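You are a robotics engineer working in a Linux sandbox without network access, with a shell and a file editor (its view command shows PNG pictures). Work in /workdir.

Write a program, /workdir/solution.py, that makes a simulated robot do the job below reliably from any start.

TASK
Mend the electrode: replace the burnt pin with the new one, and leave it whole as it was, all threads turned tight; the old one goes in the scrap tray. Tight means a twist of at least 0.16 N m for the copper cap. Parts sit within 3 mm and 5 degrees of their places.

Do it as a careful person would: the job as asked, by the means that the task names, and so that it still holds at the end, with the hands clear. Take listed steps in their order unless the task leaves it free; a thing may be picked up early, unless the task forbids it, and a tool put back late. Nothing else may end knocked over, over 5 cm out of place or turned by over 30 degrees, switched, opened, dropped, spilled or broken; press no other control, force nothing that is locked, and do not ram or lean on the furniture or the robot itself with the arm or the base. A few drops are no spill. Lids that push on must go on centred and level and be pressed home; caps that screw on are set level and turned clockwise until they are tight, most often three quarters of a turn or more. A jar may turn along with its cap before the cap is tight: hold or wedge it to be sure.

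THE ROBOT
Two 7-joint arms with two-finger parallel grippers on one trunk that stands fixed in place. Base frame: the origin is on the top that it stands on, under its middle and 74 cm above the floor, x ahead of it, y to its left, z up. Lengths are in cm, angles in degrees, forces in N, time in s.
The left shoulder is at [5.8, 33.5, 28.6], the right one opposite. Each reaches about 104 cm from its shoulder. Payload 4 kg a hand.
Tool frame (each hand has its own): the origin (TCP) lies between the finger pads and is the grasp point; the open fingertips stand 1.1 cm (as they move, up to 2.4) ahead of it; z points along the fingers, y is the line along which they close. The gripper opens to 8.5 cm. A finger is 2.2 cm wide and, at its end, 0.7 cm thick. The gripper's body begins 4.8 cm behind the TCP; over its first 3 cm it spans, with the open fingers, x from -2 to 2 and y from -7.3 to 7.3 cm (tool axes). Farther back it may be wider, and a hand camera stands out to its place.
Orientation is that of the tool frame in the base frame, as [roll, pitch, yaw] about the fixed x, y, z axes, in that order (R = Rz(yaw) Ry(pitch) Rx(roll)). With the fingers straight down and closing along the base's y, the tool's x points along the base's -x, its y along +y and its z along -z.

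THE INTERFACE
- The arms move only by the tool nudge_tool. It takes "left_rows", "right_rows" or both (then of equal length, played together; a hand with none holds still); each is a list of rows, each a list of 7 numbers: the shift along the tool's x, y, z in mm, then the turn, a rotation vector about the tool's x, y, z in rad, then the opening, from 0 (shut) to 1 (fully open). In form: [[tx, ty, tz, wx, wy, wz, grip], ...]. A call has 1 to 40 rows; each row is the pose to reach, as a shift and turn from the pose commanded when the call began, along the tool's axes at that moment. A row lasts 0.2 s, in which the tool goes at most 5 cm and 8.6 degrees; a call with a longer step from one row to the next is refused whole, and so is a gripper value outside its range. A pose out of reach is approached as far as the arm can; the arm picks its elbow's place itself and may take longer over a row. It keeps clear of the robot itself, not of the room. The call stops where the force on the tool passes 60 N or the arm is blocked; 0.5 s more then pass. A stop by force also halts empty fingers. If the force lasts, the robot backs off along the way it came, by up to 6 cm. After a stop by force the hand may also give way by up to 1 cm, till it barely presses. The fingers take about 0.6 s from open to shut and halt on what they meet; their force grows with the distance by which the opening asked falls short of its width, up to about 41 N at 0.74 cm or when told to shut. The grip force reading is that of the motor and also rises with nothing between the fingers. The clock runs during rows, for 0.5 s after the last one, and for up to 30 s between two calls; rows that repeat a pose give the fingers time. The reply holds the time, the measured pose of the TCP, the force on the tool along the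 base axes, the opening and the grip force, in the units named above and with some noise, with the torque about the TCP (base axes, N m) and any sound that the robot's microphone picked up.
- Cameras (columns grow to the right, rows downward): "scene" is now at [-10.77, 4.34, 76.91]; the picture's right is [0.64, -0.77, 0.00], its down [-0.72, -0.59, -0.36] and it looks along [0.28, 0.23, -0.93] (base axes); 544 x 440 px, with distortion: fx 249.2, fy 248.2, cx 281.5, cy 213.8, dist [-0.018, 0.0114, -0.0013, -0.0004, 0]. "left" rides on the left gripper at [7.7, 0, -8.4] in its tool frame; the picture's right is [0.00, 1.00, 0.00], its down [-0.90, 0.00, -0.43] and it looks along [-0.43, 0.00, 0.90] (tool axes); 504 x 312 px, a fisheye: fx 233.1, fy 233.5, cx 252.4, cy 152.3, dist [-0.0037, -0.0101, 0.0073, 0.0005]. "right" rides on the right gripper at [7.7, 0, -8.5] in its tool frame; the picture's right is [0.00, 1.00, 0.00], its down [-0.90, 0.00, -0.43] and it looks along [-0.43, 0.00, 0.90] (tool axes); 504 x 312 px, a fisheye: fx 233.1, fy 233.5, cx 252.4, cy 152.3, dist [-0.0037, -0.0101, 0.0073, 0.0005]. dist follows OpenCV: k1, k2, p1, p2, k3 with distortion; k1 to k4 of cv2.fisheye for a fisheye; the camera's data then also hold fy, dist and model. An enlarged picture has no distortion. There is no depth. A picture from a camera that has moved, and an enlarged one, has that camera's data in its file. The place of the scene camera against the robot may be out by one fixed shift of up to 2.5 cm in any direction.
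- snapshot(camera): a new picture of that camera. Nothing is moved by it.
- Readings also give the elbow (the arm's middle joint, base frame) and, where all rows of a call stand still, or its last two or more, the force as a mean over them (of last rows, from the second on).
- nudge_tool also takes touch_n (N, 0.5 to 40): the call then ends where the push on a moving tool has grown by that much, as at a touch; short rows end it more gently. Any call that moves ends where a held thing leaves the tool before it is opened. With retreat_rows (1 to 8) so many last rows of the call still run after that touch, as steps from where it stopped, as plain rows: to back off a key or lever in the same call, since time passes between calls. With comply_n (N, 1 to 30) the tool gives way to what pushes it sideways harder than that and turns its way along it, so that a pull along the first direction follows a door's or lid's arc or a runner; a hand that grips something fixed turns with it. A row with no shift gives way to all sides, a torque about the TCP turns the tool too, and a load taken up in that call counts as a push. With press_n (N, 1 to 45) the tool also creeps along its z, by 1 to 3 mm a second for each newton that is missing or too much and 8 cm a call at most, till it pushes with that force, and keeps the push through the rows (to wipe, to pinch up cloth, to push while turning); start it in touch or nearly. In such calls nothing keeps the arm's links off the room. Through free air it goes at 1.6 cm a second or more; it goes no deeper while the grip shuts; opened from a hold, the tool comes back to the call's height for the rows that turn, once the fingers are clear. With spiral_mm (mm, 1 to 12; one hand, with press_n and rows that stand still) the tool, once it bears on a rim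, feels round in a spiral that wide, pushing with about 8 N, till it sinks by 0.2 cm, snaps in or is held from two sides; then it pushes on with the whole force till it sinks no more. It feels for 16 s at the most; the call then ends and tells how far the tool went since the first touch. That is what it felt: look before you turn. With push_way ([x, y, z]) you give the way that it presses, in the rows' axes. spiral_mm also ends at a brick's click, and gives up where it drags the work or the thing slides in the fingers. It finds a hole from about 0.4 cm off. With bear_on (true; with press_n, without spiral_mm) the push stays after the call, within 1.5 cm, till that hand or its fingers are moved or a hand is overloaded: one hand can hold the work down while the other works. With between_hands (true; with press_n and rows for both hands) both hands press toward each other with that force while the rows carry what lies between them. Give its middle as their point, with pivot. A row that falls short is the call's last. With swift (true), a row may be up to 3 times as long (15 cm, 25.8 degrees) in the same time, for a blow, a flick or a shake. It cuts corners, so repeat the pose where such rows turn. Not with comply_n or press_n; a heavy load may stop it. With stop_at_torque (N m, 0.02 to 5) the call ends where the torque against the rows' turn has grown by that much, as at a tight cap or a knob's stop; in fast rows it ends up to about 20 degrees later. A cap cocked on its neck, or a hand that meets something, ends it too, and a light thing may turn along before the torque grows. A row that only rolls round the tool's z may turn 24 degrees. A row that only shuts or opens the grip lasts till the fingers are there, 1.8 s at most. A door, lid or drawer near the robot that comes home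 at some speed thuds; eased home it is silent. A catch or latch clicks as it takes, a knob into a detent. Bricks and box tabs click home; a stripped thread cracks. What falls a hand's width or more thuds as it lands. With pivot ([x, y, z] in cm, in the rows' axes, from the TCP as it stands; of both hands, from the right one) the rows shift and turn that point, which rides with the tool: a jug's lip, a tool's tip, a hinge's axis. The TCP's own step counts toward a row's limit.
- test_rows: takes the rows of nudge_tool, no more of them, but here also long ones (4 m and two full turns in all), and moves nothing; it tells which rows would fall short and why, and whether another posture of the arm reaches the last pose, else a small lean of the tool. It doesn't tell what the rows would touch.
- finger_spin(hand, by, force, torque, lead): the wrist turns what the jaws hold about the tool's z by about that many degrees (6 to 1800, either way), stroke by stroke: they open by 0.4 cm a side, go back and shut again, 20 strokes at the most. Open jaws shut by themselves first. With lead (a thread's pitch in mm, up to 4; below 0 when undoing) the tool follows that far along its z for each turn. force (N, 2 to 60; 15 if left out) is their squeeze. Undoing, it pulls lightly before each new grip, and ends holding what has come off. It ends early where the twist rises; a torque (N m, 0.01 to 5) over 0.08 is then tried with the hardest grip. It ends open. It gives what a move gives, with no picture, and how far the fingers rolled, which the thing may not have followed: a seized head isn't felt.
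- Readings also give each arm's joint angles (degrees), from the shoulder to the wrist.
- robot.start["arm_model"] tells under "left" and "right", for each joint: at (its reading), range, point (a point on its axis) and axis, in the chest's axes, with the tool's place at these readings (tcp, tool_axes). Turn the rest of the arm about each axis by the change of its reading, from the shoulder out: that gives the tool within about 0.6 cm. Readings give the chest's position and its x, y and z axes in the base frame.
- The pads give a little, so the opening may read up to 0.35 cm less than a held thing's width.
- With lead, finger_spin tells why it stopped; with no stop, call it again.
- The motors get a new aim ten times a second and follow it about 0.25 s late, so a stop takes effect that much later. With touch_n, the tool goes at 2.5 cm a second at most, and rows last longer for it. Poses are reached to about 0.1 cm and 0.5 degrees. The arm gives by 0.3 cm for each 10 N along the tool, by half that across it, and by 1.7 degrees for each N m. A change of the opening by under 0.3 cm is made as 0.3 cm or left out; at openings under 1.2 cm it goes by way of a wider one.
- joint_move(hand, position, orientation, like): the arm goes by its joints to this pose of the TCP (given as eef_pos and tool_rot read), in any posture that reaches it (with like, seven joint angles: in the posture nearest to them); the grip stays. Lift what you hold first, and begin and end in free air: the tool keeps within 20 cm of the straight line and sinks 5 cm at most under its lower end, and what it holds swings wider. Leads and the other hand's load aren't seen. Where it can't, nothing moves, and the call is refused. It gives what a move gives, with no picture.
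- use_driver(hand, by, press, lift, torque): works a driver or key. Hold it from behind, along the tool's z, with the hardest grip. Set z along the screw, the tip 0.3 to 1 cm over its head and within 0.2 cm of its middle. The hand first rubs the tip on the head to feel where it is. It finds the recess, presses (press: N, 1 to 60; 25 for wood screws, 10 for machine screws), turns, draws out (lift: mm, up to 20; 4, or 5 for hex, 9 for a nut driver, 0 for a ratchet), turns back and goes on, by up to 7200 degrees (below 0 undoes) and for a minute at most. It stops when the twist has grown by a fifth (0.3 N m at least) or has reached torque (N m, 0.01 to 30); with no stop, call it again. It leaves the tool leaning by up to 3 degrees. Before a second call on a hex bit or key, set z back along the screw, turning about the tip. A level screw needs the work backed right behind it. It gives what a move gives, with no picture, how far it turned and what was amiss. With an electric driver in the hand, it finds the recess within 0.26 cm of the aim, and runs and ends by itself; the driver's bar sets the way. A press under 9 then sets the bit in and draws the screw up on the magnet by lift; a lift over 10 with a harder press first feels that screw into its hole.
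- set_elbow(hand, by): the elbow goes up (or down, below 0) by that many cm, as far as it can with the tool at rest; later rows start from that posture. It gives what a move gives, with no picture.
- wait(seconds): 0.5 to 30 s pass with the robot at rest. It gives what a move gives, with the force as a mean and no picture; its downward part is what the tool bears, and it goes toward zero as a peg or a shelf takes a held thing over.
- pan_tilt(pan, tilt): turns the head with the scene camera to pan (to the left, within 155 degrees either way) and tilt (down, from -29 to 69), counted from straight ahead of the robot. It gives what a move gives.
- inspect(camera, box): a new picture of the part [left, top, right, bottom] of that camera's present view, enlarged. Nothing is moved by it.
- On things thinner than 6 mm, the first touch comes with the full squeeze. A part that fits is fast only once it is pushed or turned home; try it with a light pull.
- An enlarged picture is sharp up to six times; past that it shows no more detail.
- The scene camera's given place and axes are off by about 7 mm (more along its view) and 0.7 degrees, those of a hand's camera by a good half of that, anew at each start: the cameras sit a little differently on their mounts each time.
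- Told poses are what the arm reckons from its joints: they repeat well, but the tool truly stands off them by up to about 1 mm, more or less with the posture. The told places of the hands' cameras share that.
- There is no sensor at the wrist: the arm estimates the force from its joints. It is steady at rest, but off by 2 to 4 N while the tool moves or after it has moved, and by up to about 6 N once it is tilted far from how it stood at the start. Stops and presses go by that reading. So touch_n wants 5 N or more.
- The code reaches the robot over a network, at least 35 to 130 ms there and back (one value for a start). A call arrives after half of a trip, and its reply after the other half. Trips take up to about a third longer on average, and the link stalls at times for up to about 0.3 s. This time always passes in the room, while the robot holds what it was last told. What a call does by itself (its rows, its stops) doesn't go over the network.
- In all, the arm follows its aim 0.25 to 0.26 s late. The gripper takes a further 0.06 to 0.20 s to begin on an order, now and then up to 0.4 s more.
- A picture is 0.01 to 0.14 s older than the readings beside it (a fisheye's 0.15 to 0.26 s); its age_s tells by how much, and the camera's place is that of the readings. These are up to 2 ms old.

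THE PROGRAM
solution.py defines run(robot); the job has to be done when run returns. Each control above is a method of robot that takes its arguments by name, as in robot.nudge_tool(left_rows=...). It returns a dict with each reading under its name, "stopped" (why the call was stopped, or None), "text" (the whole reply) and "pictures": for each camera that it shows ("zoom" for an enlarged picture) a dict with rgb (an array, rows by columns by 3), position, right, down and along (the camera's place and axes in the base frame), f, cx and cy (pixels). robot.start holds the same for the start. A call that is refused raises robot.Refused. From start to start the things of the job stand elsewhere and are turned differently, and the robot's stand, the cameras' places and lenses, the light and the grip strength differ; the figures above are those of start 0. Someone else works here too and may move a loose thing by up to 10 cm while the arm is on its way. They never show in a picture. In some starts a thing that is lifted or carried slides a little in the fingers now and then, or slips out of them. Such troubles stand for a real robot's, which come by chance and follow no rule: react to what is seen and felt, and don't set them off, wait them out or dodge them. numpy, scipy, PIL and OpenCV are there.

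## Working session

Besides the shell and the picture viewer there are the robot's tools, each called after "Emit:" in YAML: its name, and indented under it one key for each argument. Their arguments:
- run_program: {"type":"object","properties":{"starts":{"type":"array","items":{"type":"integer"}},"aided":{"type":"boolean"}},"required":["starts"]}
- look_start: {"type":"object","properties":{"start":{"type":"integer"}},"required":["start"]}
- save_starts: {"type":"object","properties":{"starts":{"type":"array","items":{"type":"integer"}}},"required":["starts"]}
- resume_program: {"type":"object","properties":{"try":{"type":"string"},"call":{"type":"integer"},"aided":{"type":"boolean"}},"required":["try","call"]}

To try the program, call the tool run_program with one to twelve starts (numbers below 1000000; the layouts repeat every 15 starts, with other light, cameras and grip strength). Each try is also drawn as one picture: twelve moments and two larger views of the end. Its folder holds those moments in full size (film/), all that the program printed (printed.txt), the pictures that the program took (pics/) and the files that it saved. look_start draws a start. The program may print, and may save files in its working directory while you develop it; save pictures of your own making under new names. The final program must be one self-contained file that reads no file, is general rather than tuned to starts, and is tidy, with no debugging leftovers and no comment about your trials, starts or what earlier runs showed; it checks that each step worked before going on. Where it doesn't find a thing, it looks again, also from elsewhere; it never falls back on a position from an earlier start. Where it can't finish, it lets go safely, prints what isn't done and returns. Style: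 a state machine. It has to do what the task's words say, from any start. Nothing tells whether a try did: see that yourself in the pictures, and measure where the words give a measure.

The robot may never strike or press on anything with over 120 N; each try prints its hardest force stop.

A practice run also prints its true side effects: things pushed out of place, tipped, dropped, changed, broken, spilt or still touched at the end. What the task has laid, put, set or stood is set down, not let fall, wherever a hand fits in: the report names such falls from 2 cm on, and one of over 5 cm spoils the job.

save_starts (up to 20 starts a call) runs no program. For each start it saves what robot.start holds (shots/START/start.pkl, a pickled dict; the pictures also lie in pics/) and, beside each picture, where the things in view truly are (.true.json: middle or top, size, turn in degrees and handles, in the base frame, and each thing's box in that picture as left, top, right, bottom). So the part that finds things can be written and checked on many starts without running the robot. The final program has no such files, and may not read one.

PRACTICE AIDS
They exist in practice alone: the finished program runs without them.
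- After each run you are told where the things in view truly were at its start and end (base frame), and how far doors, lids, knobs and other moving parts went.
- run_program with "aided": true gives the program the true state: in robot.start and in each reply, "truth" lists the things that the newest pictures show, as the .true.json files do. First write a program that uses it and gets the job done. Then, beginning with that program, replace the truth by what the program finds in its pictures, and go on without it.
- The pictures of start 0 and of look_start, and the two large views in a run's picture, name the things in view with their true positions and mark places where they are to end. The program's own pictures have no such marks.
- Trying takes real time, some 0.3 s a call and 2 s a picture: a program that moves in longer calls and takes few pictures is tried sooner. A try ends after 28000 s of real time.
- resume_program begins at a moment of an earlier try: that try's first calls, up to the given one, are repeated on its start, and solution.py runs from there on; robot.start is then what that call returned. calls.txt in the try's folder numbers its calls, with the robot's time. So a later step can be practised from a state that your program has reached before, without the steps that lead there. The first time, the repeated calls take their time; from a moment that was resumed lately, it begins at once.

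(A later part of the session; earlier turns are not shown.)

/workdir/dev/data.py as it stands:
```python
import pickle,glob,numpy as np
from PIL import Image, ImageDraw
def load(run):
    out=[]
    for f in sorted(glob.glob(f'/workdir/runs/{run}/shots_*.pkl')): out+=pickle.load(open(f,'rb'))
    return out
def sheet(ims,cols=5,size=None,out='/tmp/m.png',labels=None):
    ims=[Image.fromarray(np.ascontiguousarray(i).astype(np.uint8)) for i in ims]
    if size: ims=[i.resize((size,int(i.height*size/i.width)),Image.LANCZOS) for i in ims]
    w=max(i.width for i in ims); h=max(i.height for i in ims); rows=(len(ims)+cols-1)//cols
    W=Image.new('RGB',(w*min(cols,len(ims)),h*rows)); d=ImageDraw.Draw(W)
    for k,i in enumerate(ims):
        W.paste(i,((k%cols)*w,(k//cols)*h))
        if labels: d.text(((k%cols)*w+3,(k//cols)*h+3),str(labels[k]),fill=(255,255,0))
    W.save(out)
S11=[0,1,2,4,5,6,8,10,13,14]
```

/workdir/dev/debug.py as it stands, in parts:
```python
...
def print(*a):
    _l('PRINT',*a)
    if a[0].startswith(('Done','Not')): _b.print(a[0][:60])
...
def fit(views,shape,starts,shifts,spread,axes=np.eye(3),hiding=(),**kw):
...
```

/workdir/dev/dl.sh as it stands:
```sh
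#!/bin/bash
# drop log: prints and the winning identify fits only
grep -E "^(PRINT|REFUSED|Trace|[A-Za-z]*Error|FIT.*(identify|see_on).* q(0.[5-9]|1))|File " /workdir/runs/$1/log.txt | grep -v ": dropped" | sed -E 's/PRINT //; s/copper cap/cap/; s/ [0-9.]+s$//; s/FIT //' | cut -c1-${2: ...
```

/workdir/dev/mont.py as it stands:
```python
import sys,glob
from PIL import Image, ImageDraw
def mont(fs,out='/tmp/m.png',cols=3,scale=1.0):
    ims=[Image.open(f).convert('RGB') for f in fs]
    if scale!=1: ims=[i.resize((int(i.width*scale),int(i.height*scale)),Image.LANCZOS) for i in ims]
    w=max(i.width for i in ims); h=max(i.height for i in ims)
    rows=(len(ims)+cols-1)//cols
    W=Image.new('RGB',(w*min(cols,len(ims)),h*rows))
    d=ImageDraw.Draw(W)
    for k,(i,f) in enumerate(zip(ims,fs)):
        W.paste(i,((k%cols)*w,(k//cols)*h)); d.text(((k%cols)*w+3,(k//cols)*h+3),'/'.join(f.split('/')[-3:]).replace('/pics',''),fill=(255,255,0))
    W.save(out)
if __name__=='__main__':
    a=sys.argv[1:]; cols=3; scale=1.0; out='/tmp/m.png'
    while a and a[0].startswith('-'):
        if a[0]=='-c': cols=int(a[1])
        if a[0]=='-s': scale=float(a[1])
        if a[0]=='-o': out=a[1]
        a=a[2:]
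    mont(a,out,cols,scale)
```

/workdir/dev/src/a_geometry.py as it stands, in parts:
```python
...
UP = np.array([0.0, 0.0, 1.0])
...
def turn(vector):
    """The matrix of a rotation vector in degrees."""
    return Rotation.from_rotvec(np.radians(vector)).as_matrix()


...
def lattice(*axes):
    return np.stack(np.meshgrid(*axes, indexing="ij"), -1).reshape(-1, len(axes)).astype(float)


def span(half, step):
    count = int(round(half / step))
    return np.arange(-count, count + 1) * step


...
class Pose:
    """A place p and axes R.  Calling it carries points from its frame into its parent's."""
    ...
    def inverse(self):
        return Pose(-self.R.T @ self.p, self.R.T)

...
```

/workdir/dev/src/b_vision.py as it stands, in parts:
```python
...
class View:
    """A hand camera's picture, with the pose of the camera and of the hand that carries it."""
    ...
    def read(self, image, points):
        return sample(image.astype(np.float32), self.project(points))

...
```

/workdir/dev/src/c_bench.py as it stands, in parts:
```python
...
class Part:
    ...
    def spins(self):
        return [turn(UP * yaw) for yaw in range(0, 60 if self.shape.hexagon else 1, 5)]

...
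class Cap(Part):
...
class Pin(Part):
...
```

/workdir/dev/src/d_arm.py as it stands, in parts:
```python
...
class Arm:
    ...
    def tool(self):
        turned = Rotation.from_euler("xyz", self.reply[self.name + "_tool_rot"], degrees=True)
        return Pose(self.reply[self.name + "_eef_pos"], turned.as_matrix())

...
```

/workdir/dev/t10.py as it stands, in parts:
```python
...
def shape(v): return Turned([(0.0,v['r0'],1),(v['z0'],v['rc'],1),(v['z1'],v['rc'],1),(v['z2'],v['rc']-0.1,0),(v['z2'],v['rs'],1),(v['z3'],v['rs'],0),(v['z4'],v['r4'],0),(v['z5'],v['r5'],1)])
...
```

```bash
cd /workdir/dev && for s in 2 10 8 11; do echo == $s; ./dl.sh 033_start$s 130; done
```

```text
== 2
5 identify PIN q0.92 [19.63 3.49 0.00] tilt 0.0 yaw 0  ERR [0.03 0.19 0.00] tilt 0 pin
7 see_on_electrode CAP q0.89 [14.50 7.95 6.71] tilt 0.1 yaw 0  ERR [0.00 -0.05 -0.04] tilt 0 cap
put_cap: the cap slipped out of the fingers
22 identify CAP q0.53 [17.22 10.68 5.78] tilt 148.5 yaw 107  ERR [3.75 2.16 -6.52] tilt 36 cap
take_cap: the cap is no longer where it was
35 identify CAP q0.53 [9.37 4.60 1.48] tilt 76.3 yaw 24  ERR [-4.22 -5.84 -8.91] tilt 36 cap
40 identify CAP q0.50 [15.86 6.71 5.83] tilt 150.2 yaw 31  ERR [1.99 -2.95 -6.49] tilt 36 cap
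80 identify CAP q0.61 [17.86 7.58 3.66] tilt 152.1 yaw 43  ERR [4.00 -2.01 -8.69] tilt 36 cap
  pick makeshift True lean 15 right w 4.75
take_cap: the cap is no longer where it was
86 identify CAP q0.50 [14.39 4.73 3.65] tilt 76.3 yaw 89  ERR [1.79 -4.17 -6.73] tilt 36 cap
97 identify CAP q0.59 [11.57 5.66 3.67] tilt 149.6 yaw -22  ERR [-2.99 -4.08 -8.64] tilt 36 cap
98 identify CAP q0.65 [12.28 6.74 5.85] tilt 149.7 yaw -22  ERR [-2.32 -2.99 -6.46] tilt 36 cap
  pick makeshift True lean -0 right w 5.35
take_cap: the cap is no longer where it was
114 identify CAP q0.55 [16.13 6.01 5.84] tilt 151.4 yaw 27  ERR [2.16 -3.66 -6.50] tilt 36 cap
156 identify CAP q0.63 [17.82 7.60 3.65] tilt 152.4 yaw 43  ERR [3.96 -1.99 -8.70] tilt 36 cap
  pick makeshift True lean 0 right w 4.75
take_cap: the cap is no longer where it was
Not finished: the burnt pin is not in the scrap tray; the new pin is not in the electrode; the cap is not screwed on tight.
== 10
4 identify PIN q0.91 [24.06 19.87 0.00] tilt 0.0 yaw 0  ERR [-0.14 0.07 0.00] tilt 0 pin
7 see_on_electrode CAP q0.88 [19.44 23.04 6.71] tilt 0.1 yaw 0  ERR [-0.06 0.04 -0.04] tilt 0 cap
DROP cap [15.62 15.42 6.81] az 35 lean -10
  truth cap [14.9, 15.1, 1.8] 0
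9 identify CAP q0.84 [14.75 15.03 0.00] tilt 0.0 yaw 36  ERR [-0.15 -0.07 -0.05] tilt 0 cap
DROP cap [18.17 11.83 7.64] az 52 lean 1
  truth cap [18.1, 9.2, 1.9] 90
14 identify CAP q0.88 [18.15 10.83 1.91] tilt 90.0 yaw -7  ERR [-0.16 -0.10 0.01] tilt 90 cap
  pick makeshift True lean -0 right w 3.47
18 identify CAP q0.88 [7.99 12.84 1.50] tilt 90.4 yaw 99  ERR [-0.08 -0.08 -0.01] tilt 90 cap
  pick makeshift False lean -15 right w 0.00
take_cap: the cap slipped out of the fingers
22 identify CAP q0.85 [6.39 15.14 1.51] tilt 90.2 yaw 80  ERR [-0.19 -0.06 0.00] tilt 90 cap
  pick makeshift False lean 45 right w 3.44
27 identify CAP q0.84 [9.47 12.97 0.00] tilt 0.0 yaw 30  ERR [-0.23 -0.03 -0.05] tilt 0 cap
DROP cap [22.63 34.43 7.89] az 126 lean -9
  truth cap [27.6, 30.3, 1.8] 180
take_cap: the cap is nowhere to be seen
take_cap: the cap is nowhere to be seen
Not finished: the burnt pin is not in the scrap tray; the new pin is not in the electrode; the cap is not screwed on tight.
== 8
4 identify PIN q0.86 [9.27 17.26 0.00] tilt 0.0 yaw 0  ERR [-0.03 -0.14 0.00] tilt 0 pin
8 see_on_electrode CAP q0.90 [14.47 18.00 6.73] tilt 0.1 yaw 0  ERR [-0.03 0.00 -0.02] tilt 0 cap
DROP cap [20.45 12.24 7.32] az 139 lean 33
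  truth cap [22.2, 11.7, 1.5] 90
11 identify CAP q0.92 [22.66 9.97 1.49] tilt 90.0 yaw -166  ERR [0.04 -0.03 -0.01] tilt 90 cap
  pick makeshift False lean 30 right w 3.46
put_cap: the cap slipped out of the fingers
16 identify CAP q0.87 [21.16 8.30 1.49] tilt 90.2 yaw 167  ERR [-0.06 -0.10 -0.01] tilt 90 cap
  pick makeshift False lean -15 right w 3.46
21 identify CAP q0.89 [13.61 -11.60 0.00] tilt 0.0 yaw 50  ERR [0.01 0.00 -0.05] tilt 0 cap
DROP cap [18.32 26.11 7.59] az 25 lean 9
  truth cap [19.4, 26.0, 1.5] 90
26 identify CAP q0.82 [19.43 27.70 1.51] tilt 90.0 yaw -1  ERR [0.00 -0.05 0.01] tilt 90 cap
32 identify CAP q0.92 [12.27 -10.51 1.51] tilt 90.0 yaw 90  ERR [0.02 -0.01 0.00] tilt 90 cap
  pick makeshift False lean 55 right w 3.46
37 identify CAP q0.86 [13.54 -10.39 0.00] tilt 0.0 yaw 10  ERR [0.04 0.01 -0.05] tilt 0 cap
DROP cap [16.82 29.24 7.17] az 169 lean 52
  truth cap [17.8, 31.8, 3.1] 90
44 identify CAP q0.93 [16.10 32.16 3.11] tilt 90.0 yaw 78  ERR [0.02 0.01 0.01] tilt 90 cap
52 identify CAP q0.90 [16.07 32.15 3.10] tilt 90.0 yaw 78  ERR [-0.02 -0.00 0.00] tilt 90 cap
  pick makeshift False lean 55 right w 3.46
57 identify CAP q0.87 [13.54 -10.37 -0.00] tilt 0.0 yaw 7  ERR [0.04 -0.07 -0.05] tilt 0 cap
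62 see_on_electrode CAP q0.86 [14.51 17.94 7.17] tilt 0.2 yaw 0  ERR [0.01 -0.06 0.02] tilt 0 cap
Done: the new pin is in, the cap is tight and the burnt pin lies in the scrap tray.
== 11
4 identify PIN q0.90 [19.39 13.97 0.00] tilt 0.0 yaw 0  ERR [-0.11 -0.03 0.00] tilt 0 pin
7 see_on_electrode CAP q0.90 [14.44 8.03 6.74] tilt 0.1 yaw -0  ERR [-0.06 0.03 -0.01] tilt 0 cap
DROP cap [18.60 20.65 8.12] az 66 lean 9
  truth cap [22.6, 20.6, 1.5] 90
10 identify CAP q0.89 [20.79 20.48 1.51] tilt 90.0 yaw 94  ERR [-0.06 0.01 0.01] tilt 90 cap
  pick makeshift False lean -15 right w 3.43
15 identify CAP q0.87 [8.08 19.51 0.00] tilt 0.0 yaw 31  ERR [-0.02 0.01 -0.05] tilt 0 cap
DROP cap [16.14 2.01 8.41] az 24 lean 13
  truth cap [17.0, 0.0, 2.7] 45
22 identify CAP q0.55 [16.93 1.28 1.35] tilt 45.7 yaw -3  ERR [-0.05 0.03 -0.13] tilt 45 cap
  pick makeshift False lean 15 right w 3.00
DROP cap [13.65 14.75 9.06] az 132 lean 4
  truth cap [10.7, 17.6, 1.5] 90
27 identify CAP q0.87 [11.99 18.79 1.52] tilt 90.0 yaw -48  ERR [-0.00 0.01 0.02] tilt 90 cap
  pick makeshift False lean -15 right w 3.43
32 identify CAP q0.88 [9.03 19.03 0.00] tilt 0.0 yaw 50  ERR [-0.07 0.03 -0.05] tilt 0 cap
37 see_on_electrode CAP q0.91 [14.48 8.04 7.20] tilt 0.2 yaw 0  ERR [-0.02 0.04 0.05] tilt 0 cap
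Done: the new pin is in, the cap is tight and the burnt pin lies in the scrap tray.
```

```bash
cd /workdir && grep -v "^      off" runs/033_start2/log.txt | grep -B22 -A14 "slipped out" | cut -c1-200; echo; sed -n '/truth copper cap \[27.6/,$p' runs/033_start10/log.txt | grep -v "^      off" | cut -c1-200 | uniq -w 30 -c | head -60
```

```text
  92 t139 nudge r[14.51 7.99 10.08] az-179.6 ln0.2 F[0 1 0] Tz-0.04 w4.56 gf0 J[36 54 -72 107 58 65 50] 
  93 t141 nudge r[14.50 8.07 10.04] az59.7 ln0.0 F[0 0 0] Tz-0.04 w4.56 gf0 J[85 31 10 109 -8 41 -11] 
  94 t143 nudge r[14.58 8.07 10.04] az59.9 ln0.0 F[0 0 0] Tz-0.02 w3.00 gf37 J[85 31 10 109 -8 41 -11] 
  95 t144 nudge r[14.45 8.02 10.06] az-179.3 ln0.3 F[-5 -2 0] Tz-0.11 w3.00 gf38 J[36 55 -72 107 58 66 50] 
  96 t146 nudge r[14.52 8.00 10.31] az-179.4 ln0.3 F[-5 -1 -3] Tz-0.13 w3.00 gf38 J[36 54 -72 107 58 66 50] 
  97 t146 nudge r[14.47 8.03 10.15] az-179.4 ln0.4 F[-6 -3 -0] Tz-0.12 w3.00 gf38 J[36 55 -72 107 58 66 50] 
  98 t149 nudge r[14.47 8.02 10.14] az-179.0 ln0.6 F[-0 1 1] Tz0.01 w4.56 gf0 J[36 54 -72 107 58 65 50] 
  99 t151 nudge r[14.51 8.10 10.13] az59.9 ln0.1 F[-0 -0 -0] Tz0.03 w4.56 gf0 J[85 30 10 109 -8 41 -10] 
  100 t152 nudge r[14.59 8.09 10.11] az60.0 ln0.1 F[-1 1 -0] Tz-0.03 w3.00 gf38 J[85 30 10 109 -8 41 -10] 
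  101 t154 nudge r[14.41 7.99 10.08] az-179.8 ln0.2 F[-4 -1 0] Tz-0.08 w3.00 gf38 J[37 54 -72 107 58 65 49] 
  102 t155 nudge r[14.46 7.98 10.39] az-179.9 ln0.2 F[-3 -1 -2] Tz-0.16 w3.00 gf38 J[36 54 -72 107 58 66 49] 
  103 t156 nudge r[14.43 8.01 10.14] az-179.9 ln0.2 F[-4 -2 -0] Tz-0.02 w3.00 gf38 J[37 54 -72 107 58 65 49] 
  104 t158 nudge r[14.43 8.00 10.10] az-179.8 ln0.3 F[0 -0 0] Tz0.03 w4.56 gf0 J[37 54 -72 107 58 65 49] 
  105 t160 nudge r[14.54 8.11 10.13] az60.0 ln0.3 F[-0 1 0] Tz0.06 w4.56 gf0 J[86 30 11 109 -8 41 -10] 
  106 t161 nudge r[14.57 8.08 10.15] az60.0 ln0.2 F[-0 1 0] Tz0.00 w3.00 gf38 J[85 30 10 109 -8 41 -10] 
  107 t163 nudge r[14.50 8.01 10.14] az-179.5 ln0.3 F[-4 -4 -0] Tz0.03 w3.00 gf37 J[36 54 -72 107 58 65 50] 
  108 t164 nudge r[14.52 8.06 10.53] az-179.5 ln0.3 F[-4 -3 -2] Tz-0.08 w3.00 gf38 J[36 54 -72 107 57 66 50] 
  109 t167 nudge r[14.55 8.05 16.35] az180.0 ln0.1 F[-0 1 -1] Tz-0.07 w3.00 gf38 J[34 49 -77 103 51 72 54] 
  110 inspect
FIT 8 in_fingers CAP q0.85 [14.59 8.05 13.33] tilt 0.3 yaw 180 grasp [-0.07 -0.00 3.03] slant 0.1 ERR [-0.01 -0.06 -0.02] tilt 0 copper cap 0.2s
  111 t168 nudge r[14.52 8.09 20.05] az-180.0 ln-0.0 F[-1 1 0] Tz-0.13 w0.00 gf30 J[33 47 -80 99 48 76 56] >> stopped in row 3 (right hand): the held thing left the tool
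  112 t172 wait r[14.51 8.08 20.03] az180.0 ln0.1 F[-1 1 0] Tz-0.13 w0.00 gf30 J[33 47 -80 99 48 76 56] 
PRINT put_cap: the copper cap slipped out of the fingers
STATE recover
STATE take_cap
  test every row is in reach
  114 t173 nudge r[14.63 8.08 18.00] az180.0 ln0.1 F[-0 1 1] Tz0.07 w0.00 gf30 J[34 48 -78 101 49 74 55] 
  115 snapshot
  116 inspect
FIT 9 see_on_electrode CAP q0.22 [14.34 8.00 6.72] tilt 1.2 yaw 10  ERR [0.05 -0.86 -2.33] tilt 36 copper cap 0.7s
  117 inspect
FIT 10 identify CAP q0.19 [18.75 11.08 0.00] tilt 0.0 yaw 10  ERR [4.45 2.18 -9.05] tilt 36 copper cap 0.5s
FIT 11 identify CAP q0.34 [19.53 8.36 1.50] tilt 89.3 yaw 176  ERR [5.36 1.21 -9.28] tilt 36 copper cap 1.9s
FIT 12 identify CAP q0.21 [19.02 9.90 3.50] tilt 180.0 yaw 45  ERR [4.72 1.00 -9.05] tilt 36 copper cap 0.5s
FIT 13 identify CAP q0.38 [18.42 10.80 3.62] tilt 149.3 yaw 112  ERR [4.96 2.21 -8.68] tilt 36 copper cap 4.2s
  test right hand would fall short: row 6 (row 6: joint 6, 7 at its end (1 is at the shoulder); short by 0.1 cm and 8.0 degrees; another posture of the arm reaches the last pose
  test right hand would fall short: row 7 (row 7: joint 6, 7 at its end (1 is at the shoulder); short by 0.1 cm and 9.0 degrees; another posture of the arm reaches the last pose

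      1 PRINT   truth copper cap [27.6, 30.3, 1.8] 180
      1 PRINT put_cap: dropped
      1 STATE recover
      1 STATE take_cap
    604   test right hand would fall short: row 1 (row 1: joint 4 at its end (1 is at the shoulder); short by 6.8 cm and 0.0 degrees; another posture of the arm reaches the last pose)
      1 PRINT take_cap: the copper cap is nowhere to be seen
      1 STATE recover
      1 STATE take_cap
    604   test right hand would fall short: row 1 (row 1: joint 4 at its end (1 is at the shoulder); short by 6.8 cm and 0.0 degrees; another posture of the arm reaches the last pose)
      1 PRINT take_cap: the copper cap is nowhere to be seen
      1   test right hand would fall short: row 1, 2 (row 1: joint 4 at its end (1 is at the shoulder); short by 4.1 cm and 0.0 degrees; no clear posture reaches the last pose from here
      1   test every row is in reach
      1   1431 t427 nudge r[22.57 34.22 23.93] az171.3 ln-9.0 F[-0 -1 -0] Tz-0.17 w0.00 gf34 J[80 69 -45 2 54 108 93] 
      1 PRINT Not finished: the burnt pin is not in the scrap tray; the new pin is not in the electrode; the cap is not screwed on tight.
```

```bash
cd /workdir && ls runs/033_start2/fit_0{09,14,20,28,45,60}.jpg; grep "see_on_electrode" runs/033_start2/log.txt | cut -c1-120 | head -12; python dev/mont.py -c 3 -s 0.8 $(grep "see_on_electrode" runs/033_start2/log.txt | sed -n 2,7p | awk '{printf "runs/033_start2/fit_%03d.jpg ", $2}'); cat dev/src/b_vision.py
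```

```text
runs/033_start2/fit_009.jpg
runs/033_start2/fit_014.jpg
runs/033_start2/fit_020.jpg
runs/033_start2/fit_028.jpg
runs/033_start2/fit_045.jpg
runs/033_start2/fit_060.jpg
FIT 7 see_on_electrode CAP q0.89 [14.50 7.95 6.71] tilt 0.1 yaw 0  ERR [0.00 -0.05 -0.04] tilt 0 copper cap 0.7s
FIT 9 see_on_electrode CAP q0.22 [14.34 8.00 6.72] tilt 1.2 yaw 10  ERR [0.05 -0.86 -2.33] tilt 36 copper cap 0.7s
FIT 14 see_on_electrode CAP q0.20 [14.44 7.87 6.41] tilt 0.9 yaw 20  ERR [0.15 -1.01 -2.64] tilt 36 copper cap 0.7s
FIT 100 see_on_electrode CAP q0.24 [14.30 7.86 6.82] tilt 0.5 yaw 16  ERR [-0.01 -1.02 -2.23] tilt 36 copper cap 0.6s
FIT 105 see_on_electrode CAP q0.23 [14.43 7.92 6.42] tilt 1.3 yaw 40  ERR [0.14 -0.94 -2.63] tilt 36 copper cap 0.7s
FIT 110 see_on_electrode CAP q0.22 [14.64 8.18 7.15] tilt 0.9 yaw 44  ERR [0.35 -0.75 -1.90] tilt 36 copper cap 0.7s
FIT 115 see_on_electrode CAP q0.20 [14.81 8.01 6.53] tilt 0.6 yaw 7  ERR [0.49 -0.89 -2.52] tilt 36 copper cap 0.6s
FIT 128 see_on_electrode CAP q0.27 [14.61 7.83 6.84] tilt 0.7 yaw 7  ERR [0.33 -1.08 -2.21] tilt 36 copper cap 0.7s
FIT 133 see_on_electrode CAP q0.20 [14.53 8.12 7.54] tilt 0.7 yaw 39  ERR [0.23 -0.80 -1.51] tilt 36 copper cap 0.7s
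FIT 138 see_on_electrode CAP q0.24 [14.75 7.91 6.51] tilt 0.6 yaw 6  ERR [0.43 -0.98 -2.54] tilt 36 copper cap 0.7s
FIT 143 see_on_electrode CAP q0.36 [14.63 8.24 6.59] tilt 1.4 yaw 34  ERR [0.33 -0.71 -2.46] tilt 36 copper cap 0.6s
FIT 152 see_on_electrode CAP q0.23 [14.40 8.06 7.16] tilt 0.3 yaw 15  ERR [0.09 -0.84 -1.89] tilt 36 copper cap 0.7s


# ------------------------------------------------------------------------------------- pictures

REACHES = (6, 4, 3, 2, 2)


def sample(image, pixels):
    """The image at these pixels (..., 2), interpolated; zero outside it."""
    flat = pixels.reshape(-1, 2).astype(np.float32)
    grid = np.vstack([flat, np.zeros((-len(flat) % 1024, 2), np.float32)]).reshape(-1, 1024, 2)
    values = cv2.remap(image, grid, None, cv2.INTER_LINEAR).reshape(-1, *image.shape[2:])
    return values[:len(flat)].reshape(*pixels.shape[:-1], *image.shape[2:])


def grown(mask, pixels):
    return cv2.dilate(mask.astype(np.uint8), np.ones((2 * pixels + 1,) * 2, np.uint8)) > 0


class View:
    """A hand camera's picture, with the pose of the camera and of the hand that carries it."""

    def __init__(self, picture, tool, mount, width):
        self.picture, self.tool, self.width = picture, tool, width
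        self.camera = tool @ mount
        self.rgb = cv2.GaussianBlur(np.asarray(picture["rgb"], np.float32), (0, 0), 0.8)
        self.size = np.array(self.rgb.shape[1::-1])
        hue, strength, self.light = cv2.split(cv2.cvtColor(self.rgb / 255, cv2.COLOR_RGB2HSV))
        lit = self.light > 0.07
        self.red = lit & (strength > 0.42) & (np.abs(wrap(hue + 2)) < 11)
        self.green = lit & (strength > 0.15) & (hue > 85) & (hue < 178)
        fringe = grown(self.red, 2) & grown(self.green, 2)
        self.copper = lit & (strength > 0.3) & (hue > 10) & (hue < 41) & ~fringe

    def bend(self, angle):
        return np.polyval([*self.picture["dist"][::-1], 1.0], np.minimum(angle, 1.3) ** 2)

    def project(self, points):
        lens = self.picture
        local = self.camera.inverse()(points)
        if lens.get("model") == "fisheye":
            angle = np.arctan2(np.linalg.norm(local[..., :2], axis=-1), local[..., 2])
            plane = unit(local[..., :2]) * (angle * self.bend(angle))[..., None]
        else:
            plane = local[..., :2] / np.maximum(local[..., 2:], 0.1)
        return plane * [lens["f"], lens.get("fy", lens["f"])] + [lens["cx"], lens["cy"]]

    def ray(self, pixel):
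        """The direction in which a pixel of a fisheye picture looks."""
        lens = self.picture
        plane = (np.array(pixel) - [lens["cx"], lens["cy"]]) / [lens["f"], lens["fy"]]
        angle = bent = np.linalg.norm(plane)
        for _ in range(3):
            angle = bent / self.bend(angle)
        return self.camera.R @ np.append(unit(plane) * np.sin(angle), np.cos(angle))

    def along(self, ray, height):
        """Where a ray from the camera comes down to that height."""
        return self.camera.p + ray * (height - self.camera.p[2]) / min(ray[2], -0.1)

    def read(self, image, points):
        return sample(image.astype(np.float32), self.project(points))

    def shadow(self, clouds):
        """The pixels that these convex clouds of points cover."""
        mask = np.zeros(self.rgb.shape[:2], np.uint8)
        for cloud in clouds:
            cv2.fillConvexPoly(mask, cv2.convexHull(self.project(cloud).round().astype(np.int32)), 1)
        return grown(mask, 1)

    def hand_shadow(self):
        halves = [box_points(box, 1.5) for box in hand_boxes(self.width)[:4]]
        return self.shadow(self.tool(half * [1, side, 1]) for half in halves for side in (1, -1))

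    def blobs(self, mask, height):
        """The ray to each patch of the mask, and its area in cm2 if it lies at that height."""
        mask = cv2.morphologyEx(mask.astype(np.uint8), cv2.MORPH_OPEN, np.ones((2, 2), np.uint8))
        _, _, stats, centres = cv2.connectedComponentsWithStats(mask)
        rays = [self.ray(centre) for centre in centres[1:]]
        return [(ray, pixels * self.pixel_size(self.along(ray, height)) ** 2)
                for ray, pixels in zip(rays, stats[1:, cv2.CC_STAT_AREA]) if pixels >= 8]

    def frames(self, pixels, border=3):
        return ((pixels > border) & (pixels < self.size - border)).all(-1)

    def pixel_size(self, point):
        return np.linalg.norm(point - self.camera.p) / self.picture["f"]

    def behind_fingers(self, points):
        local = self.tool.inverse()(points)
        local[..., 1] = np.abs(local[..., 1])
        boxes = hand_boxes(self.width)[:3]
        return ((local[..., None, :] > boxes[:, 0] + [0.0, 0.03, 0.0])
                & (local[..., None, :] < boxes[:, 1])).all(-1).any(-1)

    def grain(self, blur):
        """The strength (up to 1) and doubled direction of the picture's edges."""
        dx, dy = (cv2.Sobel(self.rgb, cv2.CV_32F, *order) / 8 for order in ((1, 0), (0, 1)))
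        xx, yy, xy = (dx * dx).sum(2), (dy * dy).sum(2), (dx * dy).sum(2)
        field = np.dstack([xx - yy, 2 * xy]) / (xx + yy + 25.0)[..., None]
        return cv2.GaussianBlur(field, (0, 0), blur)


class Outline:
    """The edges of a shape that one view should show, for a supposed pose."""

    def __init__(self, view, shape, pose, hiding=()):
        self.view = view
        eye = pose.inverse()(view.camera.p)
        points, ways = shape.edges(eye)
        depths = np.r_[0.04:3.0:0.06, 3.0:10.0:0.2]
        rays = points[:, None] + unit(eye - points)[:, None] * depths[:, None]
        hidden = shape.holds(rays)
        if isinstance(shape, Turned):
            hidden |= view.behind_fingers(pose(rays))
        for other, place in hiding:
            hidden |= other.holds((place.inverse() @ pose)(rays))
        seen = ~hidden.any(1) & view.frames(view.project(pose(points)))
        self.points = points[seen]
        self.pixels = view.project(pose(self.points))
        self.ways = unit(view.project(pose(self.points + 0.01 * ways[seen])) - self.pixels)
        self.normals = self.ways[:, ::-1] * [1, -1]

    def agreement(self, grain, pose, shifts):
        """How well the picture's edges follow the outline, for each shift of the pose."""
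        x, y = self.normals.T
        found = sample(grain, self.view.project(pose(self.points) + shifts[:, None]))
        return (found * np.stack([x * x - y * y, 2 * x * y], 1)).sum((1, 2)) / max(len(x), 30)

    def match(self, reach):
        """For each point, the pixels from it to the best edge nearby and that edge's weight."""
        steps = np.arange(-reach - 2, reach + 3)
        across = self.pixels[:, None] + self.normals[:, None] * steps[:, None]
        colours = sum(sample(self.view.rgb, across + self.ways[:, None] * k) for k in (-2, 0, 2)) / 3
        slope = np.linalg.norm(colours[:, 2:] - colours[:, :-2], axis=2) / 2
        before, here, after = slope[:, :-2], slope[:, 1:-1], slope[:, 2:]
        weight = here ** 2 / (here ** 2 + 9.0) * ((here > before) & (here >= after))
        offset = steps[2:-2] + 0.5 * (after - before) / np.maximum(2 * here - before - after, 1e-6)
        best = np.argmax(weight * np.exp(-(steps[2:-2] / (reach + 1.0)) ** 2), axis=1)
        rows = np.arange(len(best))
        return np.clip(offset[rows, best], -reach, reach), weight[rows, best]


def nudged(pose, change, axes):
    return Pose(pose.p + axes @ change[:3], turn(axes @ change[3:]) @ pose.R)


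def refine(views, shape, start, spread, axes=np.eye(3), hiding=(), reaches=REACHES):
    """Fits a pose to the views' edges and tells what share of the outline they bear out.

    spread: how far the pose may be off, in shift and turn along the given axes (0 holds it).
    """
    spread, change, share = np.array(spread, float), np.zeros(6), 0.0
    for reach in reaches:
        pose = nudged(start, change, axes)
        slopes, errors, weights = [], [], []
        for view in views:
            outline = Outline(view, shape, pose, hiding)
            if len(outline.points) < 10:
                continue
            moved = np.stack([view.project(nudged(start, change + step, axes)(outline.points))
                              for step in np.diag(spread * 1e-3)], 1)
            slopes.append(((moved - outline.pixels[:, None]) * outline.normals[:, None]).sum(2) * 1e3)
            error, weight = outline.match(reach)
            errors.append(error)
            weights.append(weight)
        if not slopes:
            return start, 0.0
        slope, error, weight = (np.concatenate(part) for part in (slopes, errors, weights))
        step, so_far = np.zeros(6), change / np.maximum(spread, 1e-9)
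        for _ in range(4):
            trust = weight / (1 + ((error - slope @ step) / (0.3 * reach)) ** 2) / 4
            step = np.linalg.solve(slope.T @ (slope * trust[:, None]) + np.eye(6),
                                   slope.T @ (trust * error) - so_far)
        change = change + step * spread
        share = float((weight * (np.abs(error - slope @ step) < 1.2)).sum() / max(len(error), 40))
    return nudged(start, change, axes), share


def fit(views, shape, starts, shifts, spread, axes=np.eye(3), hiding=(), blur=2.0, tries=4):
    """Tries each starting pose at each shift, refines the likeliest and returns the best."""
    grains = [view.grain(blur) for view in views]
    scores = np.array([sum(Outline(view, shape, start, hiding).agreement(grain, start, shifts)
                           for view, grain in zip(views, grains)) for start in starts])
    results, reaches = [], (14, 10) * (blur > 4) + REACHES
    for _ in range(tries):
        which, where = np.unravel_index(np.argmax(scores), scores.shape)
        start = starts[which].shifted(shifts[where])
        results.append(refine(views, shape, start, spread, axes, hiding, reaches))
        scores[max(0, which - 1):which + 2, np.linalg.norm(shifts - shifts[where], axis=1) < 0.12] = -9
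    return max(results, key=lambda result: result[1])
```

View /tmp/m.png

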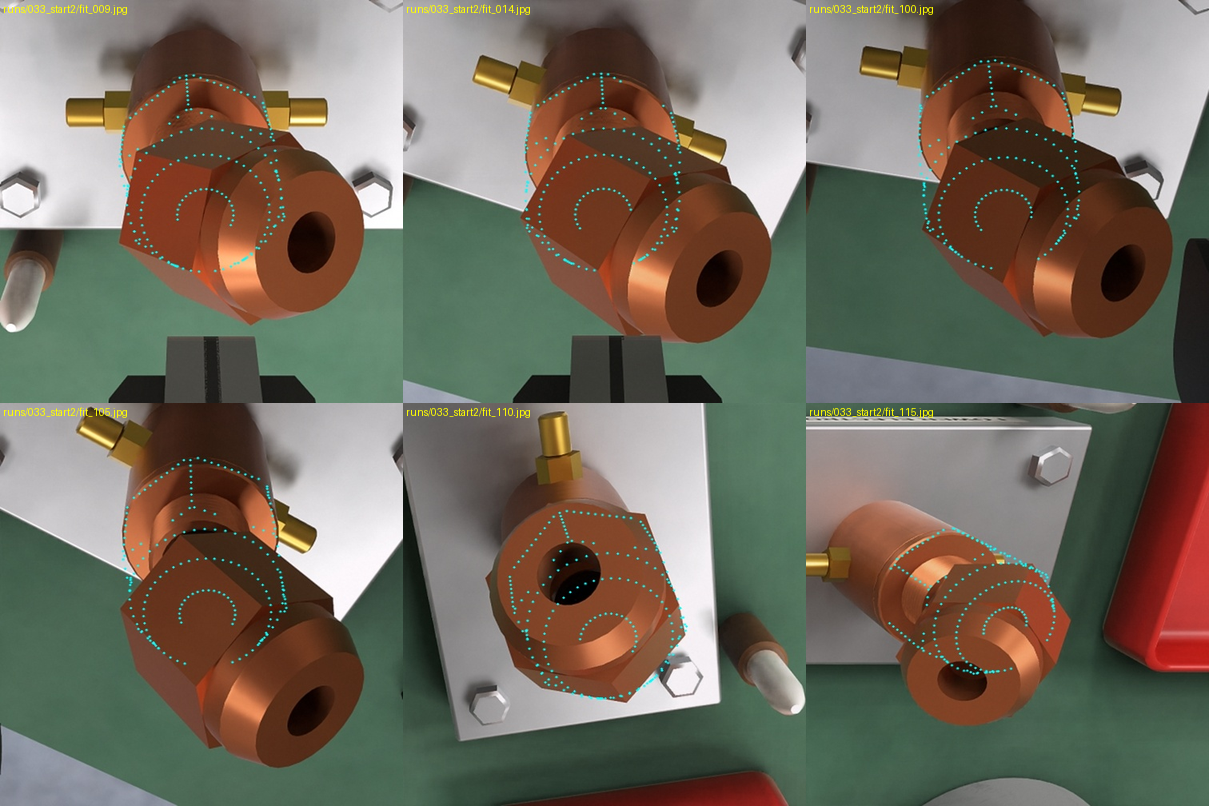

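```bash
cd /workdir/dev && cat off.py | head -30; grep -l "see_on_electrode.* q0.[0-4]" ../runs/0[23]*/log.txt | head -20
```

```text
# offline helpers
import numpy as np, pickle, cv2, glob
for f in sorted(glob.glob('/workdir/dev/src/[abc]_*.py')): exec(compile(open(f).read(),f,'exec'))
from data import load, sheet, S11
def tool_of(p): return Pose(p['tcp'],Rotation.from_euler('xyz',p['rot'],degrees=True).as_matrix())
def cam_of(p):
    u,_,vt=np.linalg.svd(np.array([p['right'],p['down'],p['along']]).T); return Pose(p['position'],u@vt)
def told_mount(ps):
    ms=[tool_of(p).inverse()@cam_of(p) for p in ps]
    return Pose(np.mean([m.p for m in ms],0),Rotation.from_matrix([m.R for m in ms]).mean().as_matrix())
def view_of(p,mount): return View(p,tool_of(p),mount,float(p['width']))
def truth(p,name):
    t=[t for t in p['truth'] if t['name']==name]; return t[0] if t else None
def draw(view,shape,pose,hiding=(),im=None):
    im=np.ascontiguousarray(view.picture['rgb']).copy() if im is None else im
    for u in Outline(view,shape,pose,hiding).pixels: cv2.circle(im,(int(round(u[0]*16)),int(round(u[1]*16))),14,(0,255,255),-1,cv2.LINE_AA,4)
    return im
def view_of(p,mount,told=None):
    return View(p,tool_of(p) if told is None else cam_of(p)@told.inverse(),mount,float(p['width']))
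def ba(obs,val,sig,reaches):
    """obs: list of (keys, fn(val)->(view,shape,pose,hiding)); val/sig dicts name->float"""
    names=list(val); idx={n:i for i,n in enumerate(names)}; v0=dict(val); S=np.array([sig[n] for n in names])
    for reach in reaches:
        rows=[]
        for keys,fn in obs:
            view,shape,pose,hid=fn(val); o=Outline(view,shape,pose,hid)
            if len(o.points)<5: continue
            eye=pose.inverse()(view.camera.p); allp,_=shape.edges(eye)
            sel=[int(np.argmin(np.linalg.norm(allp-q,axis=1))) for q in o.points]
            J=np.zeros((len(sel),len(names)))
../runs/026_start5/log.txt
../runs/033_start2/log.txt
```

```bash
cd /workdir/dev && cat > cock.py <<'EOF'
from off import *
import sys,time,re
def loadfit(f):
    d=pickle.load(open(f,'rb')); pic=dict(d['lens'],rgb=cv2.imdecode(d['jpg'],1)); tool=Pose(*d['tool'])
    v=View(pic,tool,tool.inverse()@Pose(*d['cam']),d['width']); return d,v,[(globals()[n],Pose(*P)) for n,P in d['hiding']]
def cocked(part):
    return [turn(UP*yaw)@turn([tilt,0.,0.])@spin for spin in part.spins()[::4] for tilt in range(12,50,9) for yaw in range(0,360,15)]
for run in sys.argv[1:]:
    for n in re.findall(r'FIT (\d+) see_on_electrode',open(f'../runs/{run}/log.txt').read())[:9]:
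        d,v,hid=loadfit(f'../runs/{run}/fit_{int(n):03d}.pkl'); seat=d['starts'][0][0]
        for part in (Cap('c'),Pin('p',True)):
            t=time.process_time()
            seat=np.array([*seat[:2],part.seat])
            starts=[Pose(seat,R) for R in cocked(part)]
            pose,q=fit([v],part.shape,starts,lattice(span(0.6,0.15),span(0.6,0.15),np.arange(0.8,4.0,0.15)),[0.3,0.3,0.4,8,8,8],hiding=hid[-1:],blur=5.0)
            tr=d['truth'][0] if d['truth'] else None
            print(run,n,part.name,'q0 %.2f q %.2f'%(d['share'],q),(pose.p-seat).round(2),'tilt %.0f'%pose.tilt,'mid',pose(UP*part.shape.length/2).round(2),tr and (tr['centre'],tr['tilt']),'%.1fs'%(time.process_time()-t))
EOF
python cock.py 033_start2 026_start5
```

```text
033_start2 7 c q0 0.89 q 0.27 [-0.11  0.01  0.59] tilt 8 mid [14.27  7.89  9.02] ([14.5, 8.0, 8.5], 0) 11.0s
033_start2 7 p q0 0.89 q 0.40 [0.72 0.21 0.68] tilt 13 mid [14.7   8.03  9.71] ([14.5, 8.0, 8.5], 0) 1.8s
033_start2 9 c q0 0.22 q 0.91 [ 0.01 -0.21  2.63] tilt 36 mid [14.28  8.82 10.75] ([14.3, 8.9, 10.8], 36) 11.0s
033_start2 9 p q0 0.22 q 0.25 [-0.22 -0.43  0.94] tilt 31 mid [12.93  7.96  9.63] ([14.3, 8.9, 10.8], 36) 1.8s
033_start2 14 c q0 0.20 q 0.92 [ 0.01 -0.23  2.62] tilt 36 mid [14.28  8.79 10.73] ([14.3, 8.9, 10.8], 36) 10.9s
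033_start2 14 p q0 0.20 q 0.26 [0.34 0.48 0.85] tilt 21 mid [15.77  9.07  9.76] ([14.3, 8.9, 10.8], 36) 1.8s
033_start2 100 c q0 0.24 q 0.88 [-0.   -0.21  2.62] tilt 36 mid [14.26  8.81 10.74] ([14.3, 8.9, 10.8], 36) 10.9s
033_start2 100 p q0 0.24 q 0.19 [0.7  0.21 3.79] tilt 22 mid [14.23  8.46 12.69] ([14.3, 8.9, 10.8], 36) 1.8s
033_start2 105 c q0 0.23 q 0.92 [ 0.07 -0.25  2.64] tilt 36 mid [14.34  8.78 10.75] ([14.3, 8.9, 10.8], 36) 11.2s
033_start2 105 p q0 0.23 q 0.26 [ 0.03 -0.58  1.44] tilt 50 mid [12.52  6.88  9.53] ([14.3, 8.9, 10.8], 36) 1.9s
033_start2 110 c q0 0.22 q 0.86 [ 0.05 -0.03  2.63] tilt 36 mid [14.31  8.99 10.75] ([14.3, 8.9, 10.8], 36) 11.2s
033_start2 110 p q0 0.22 q 0.41 [-0.25  0.1   0.88] tilt 21 mid [14.19  9.13  9.8 ] ([14.3, 8.9, 10.8], 36) 1.8s
033_start2 115 c q0 0.20 q 0.85 [ 0.22 -0.04  2.65] tilt 36 mid [14.48  8.98 10.77] ([14.3, 8.9, 10.8], 36) 10.9s
033_start2 115 p q0 0.20 q 0.28 [0.5  0.63 3.91] tilt 21 mid [15.25  9.63 12.84] ([14.3, 8.9, 10.8], 36) 1.8s
033_start2 128 c q0 0.27 q 0.89 [ 0.14 -0.06  2.66] tilt 36 mid [14.4   8.97 10.77] ([14.3, 8.9, 10.8], 36) 10.9s
033_start2 128 p q0 0.27 q 0.39 [0.28 0.53 0.8 ] tilt 30 mid [15.26  7.24  9.53] ([14.3, 8.9, 10.8], 36) 1.7s
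033_start2 133 c q0 0.20 q 0.91 [ 0.14 -0.03  2.66] tilt 36 mid [14.41  8.99 10.78] ([14.3, 8.9, 10.8], 36) 10.8s
033_start2 133 p q0 0.20 q 0.35 [0.62 0.27 0.89] tilt 12 mid [14.82  8.74  9.94] ([14.3, 8.9, 10.8], 36) 1.8s
026_start5 7 c q0 0.87 q 0.82 [ 0.03  0.03 -0.03] tilt 0 mid [19.54 23.09  8.42] ([19.5, 23.0, 8.5], 0) 10.8s
026_start5 7 p q0 0.87 q 0.32 [0.6  0.07 0.85] tilt 12 mid [19.55 23.04  9.89] ([19.5, 23.0, 8.5], 0) 1.9s
026_start5 9 c q0 0.22 q 0.30 [-0.17  0.49  1.03] tilt 23 mid [19.39 24.24  9.34] ([10.8, 27.0, 1.5], 90) 9.3s
026_start5 9 p q0 0.22 q 0.38 [-0.36  0.51  1.05] tilt 15 mid [19.23 24.3  10.05] ([10.8, 27.0, 1.5], 90) 1.5s
```

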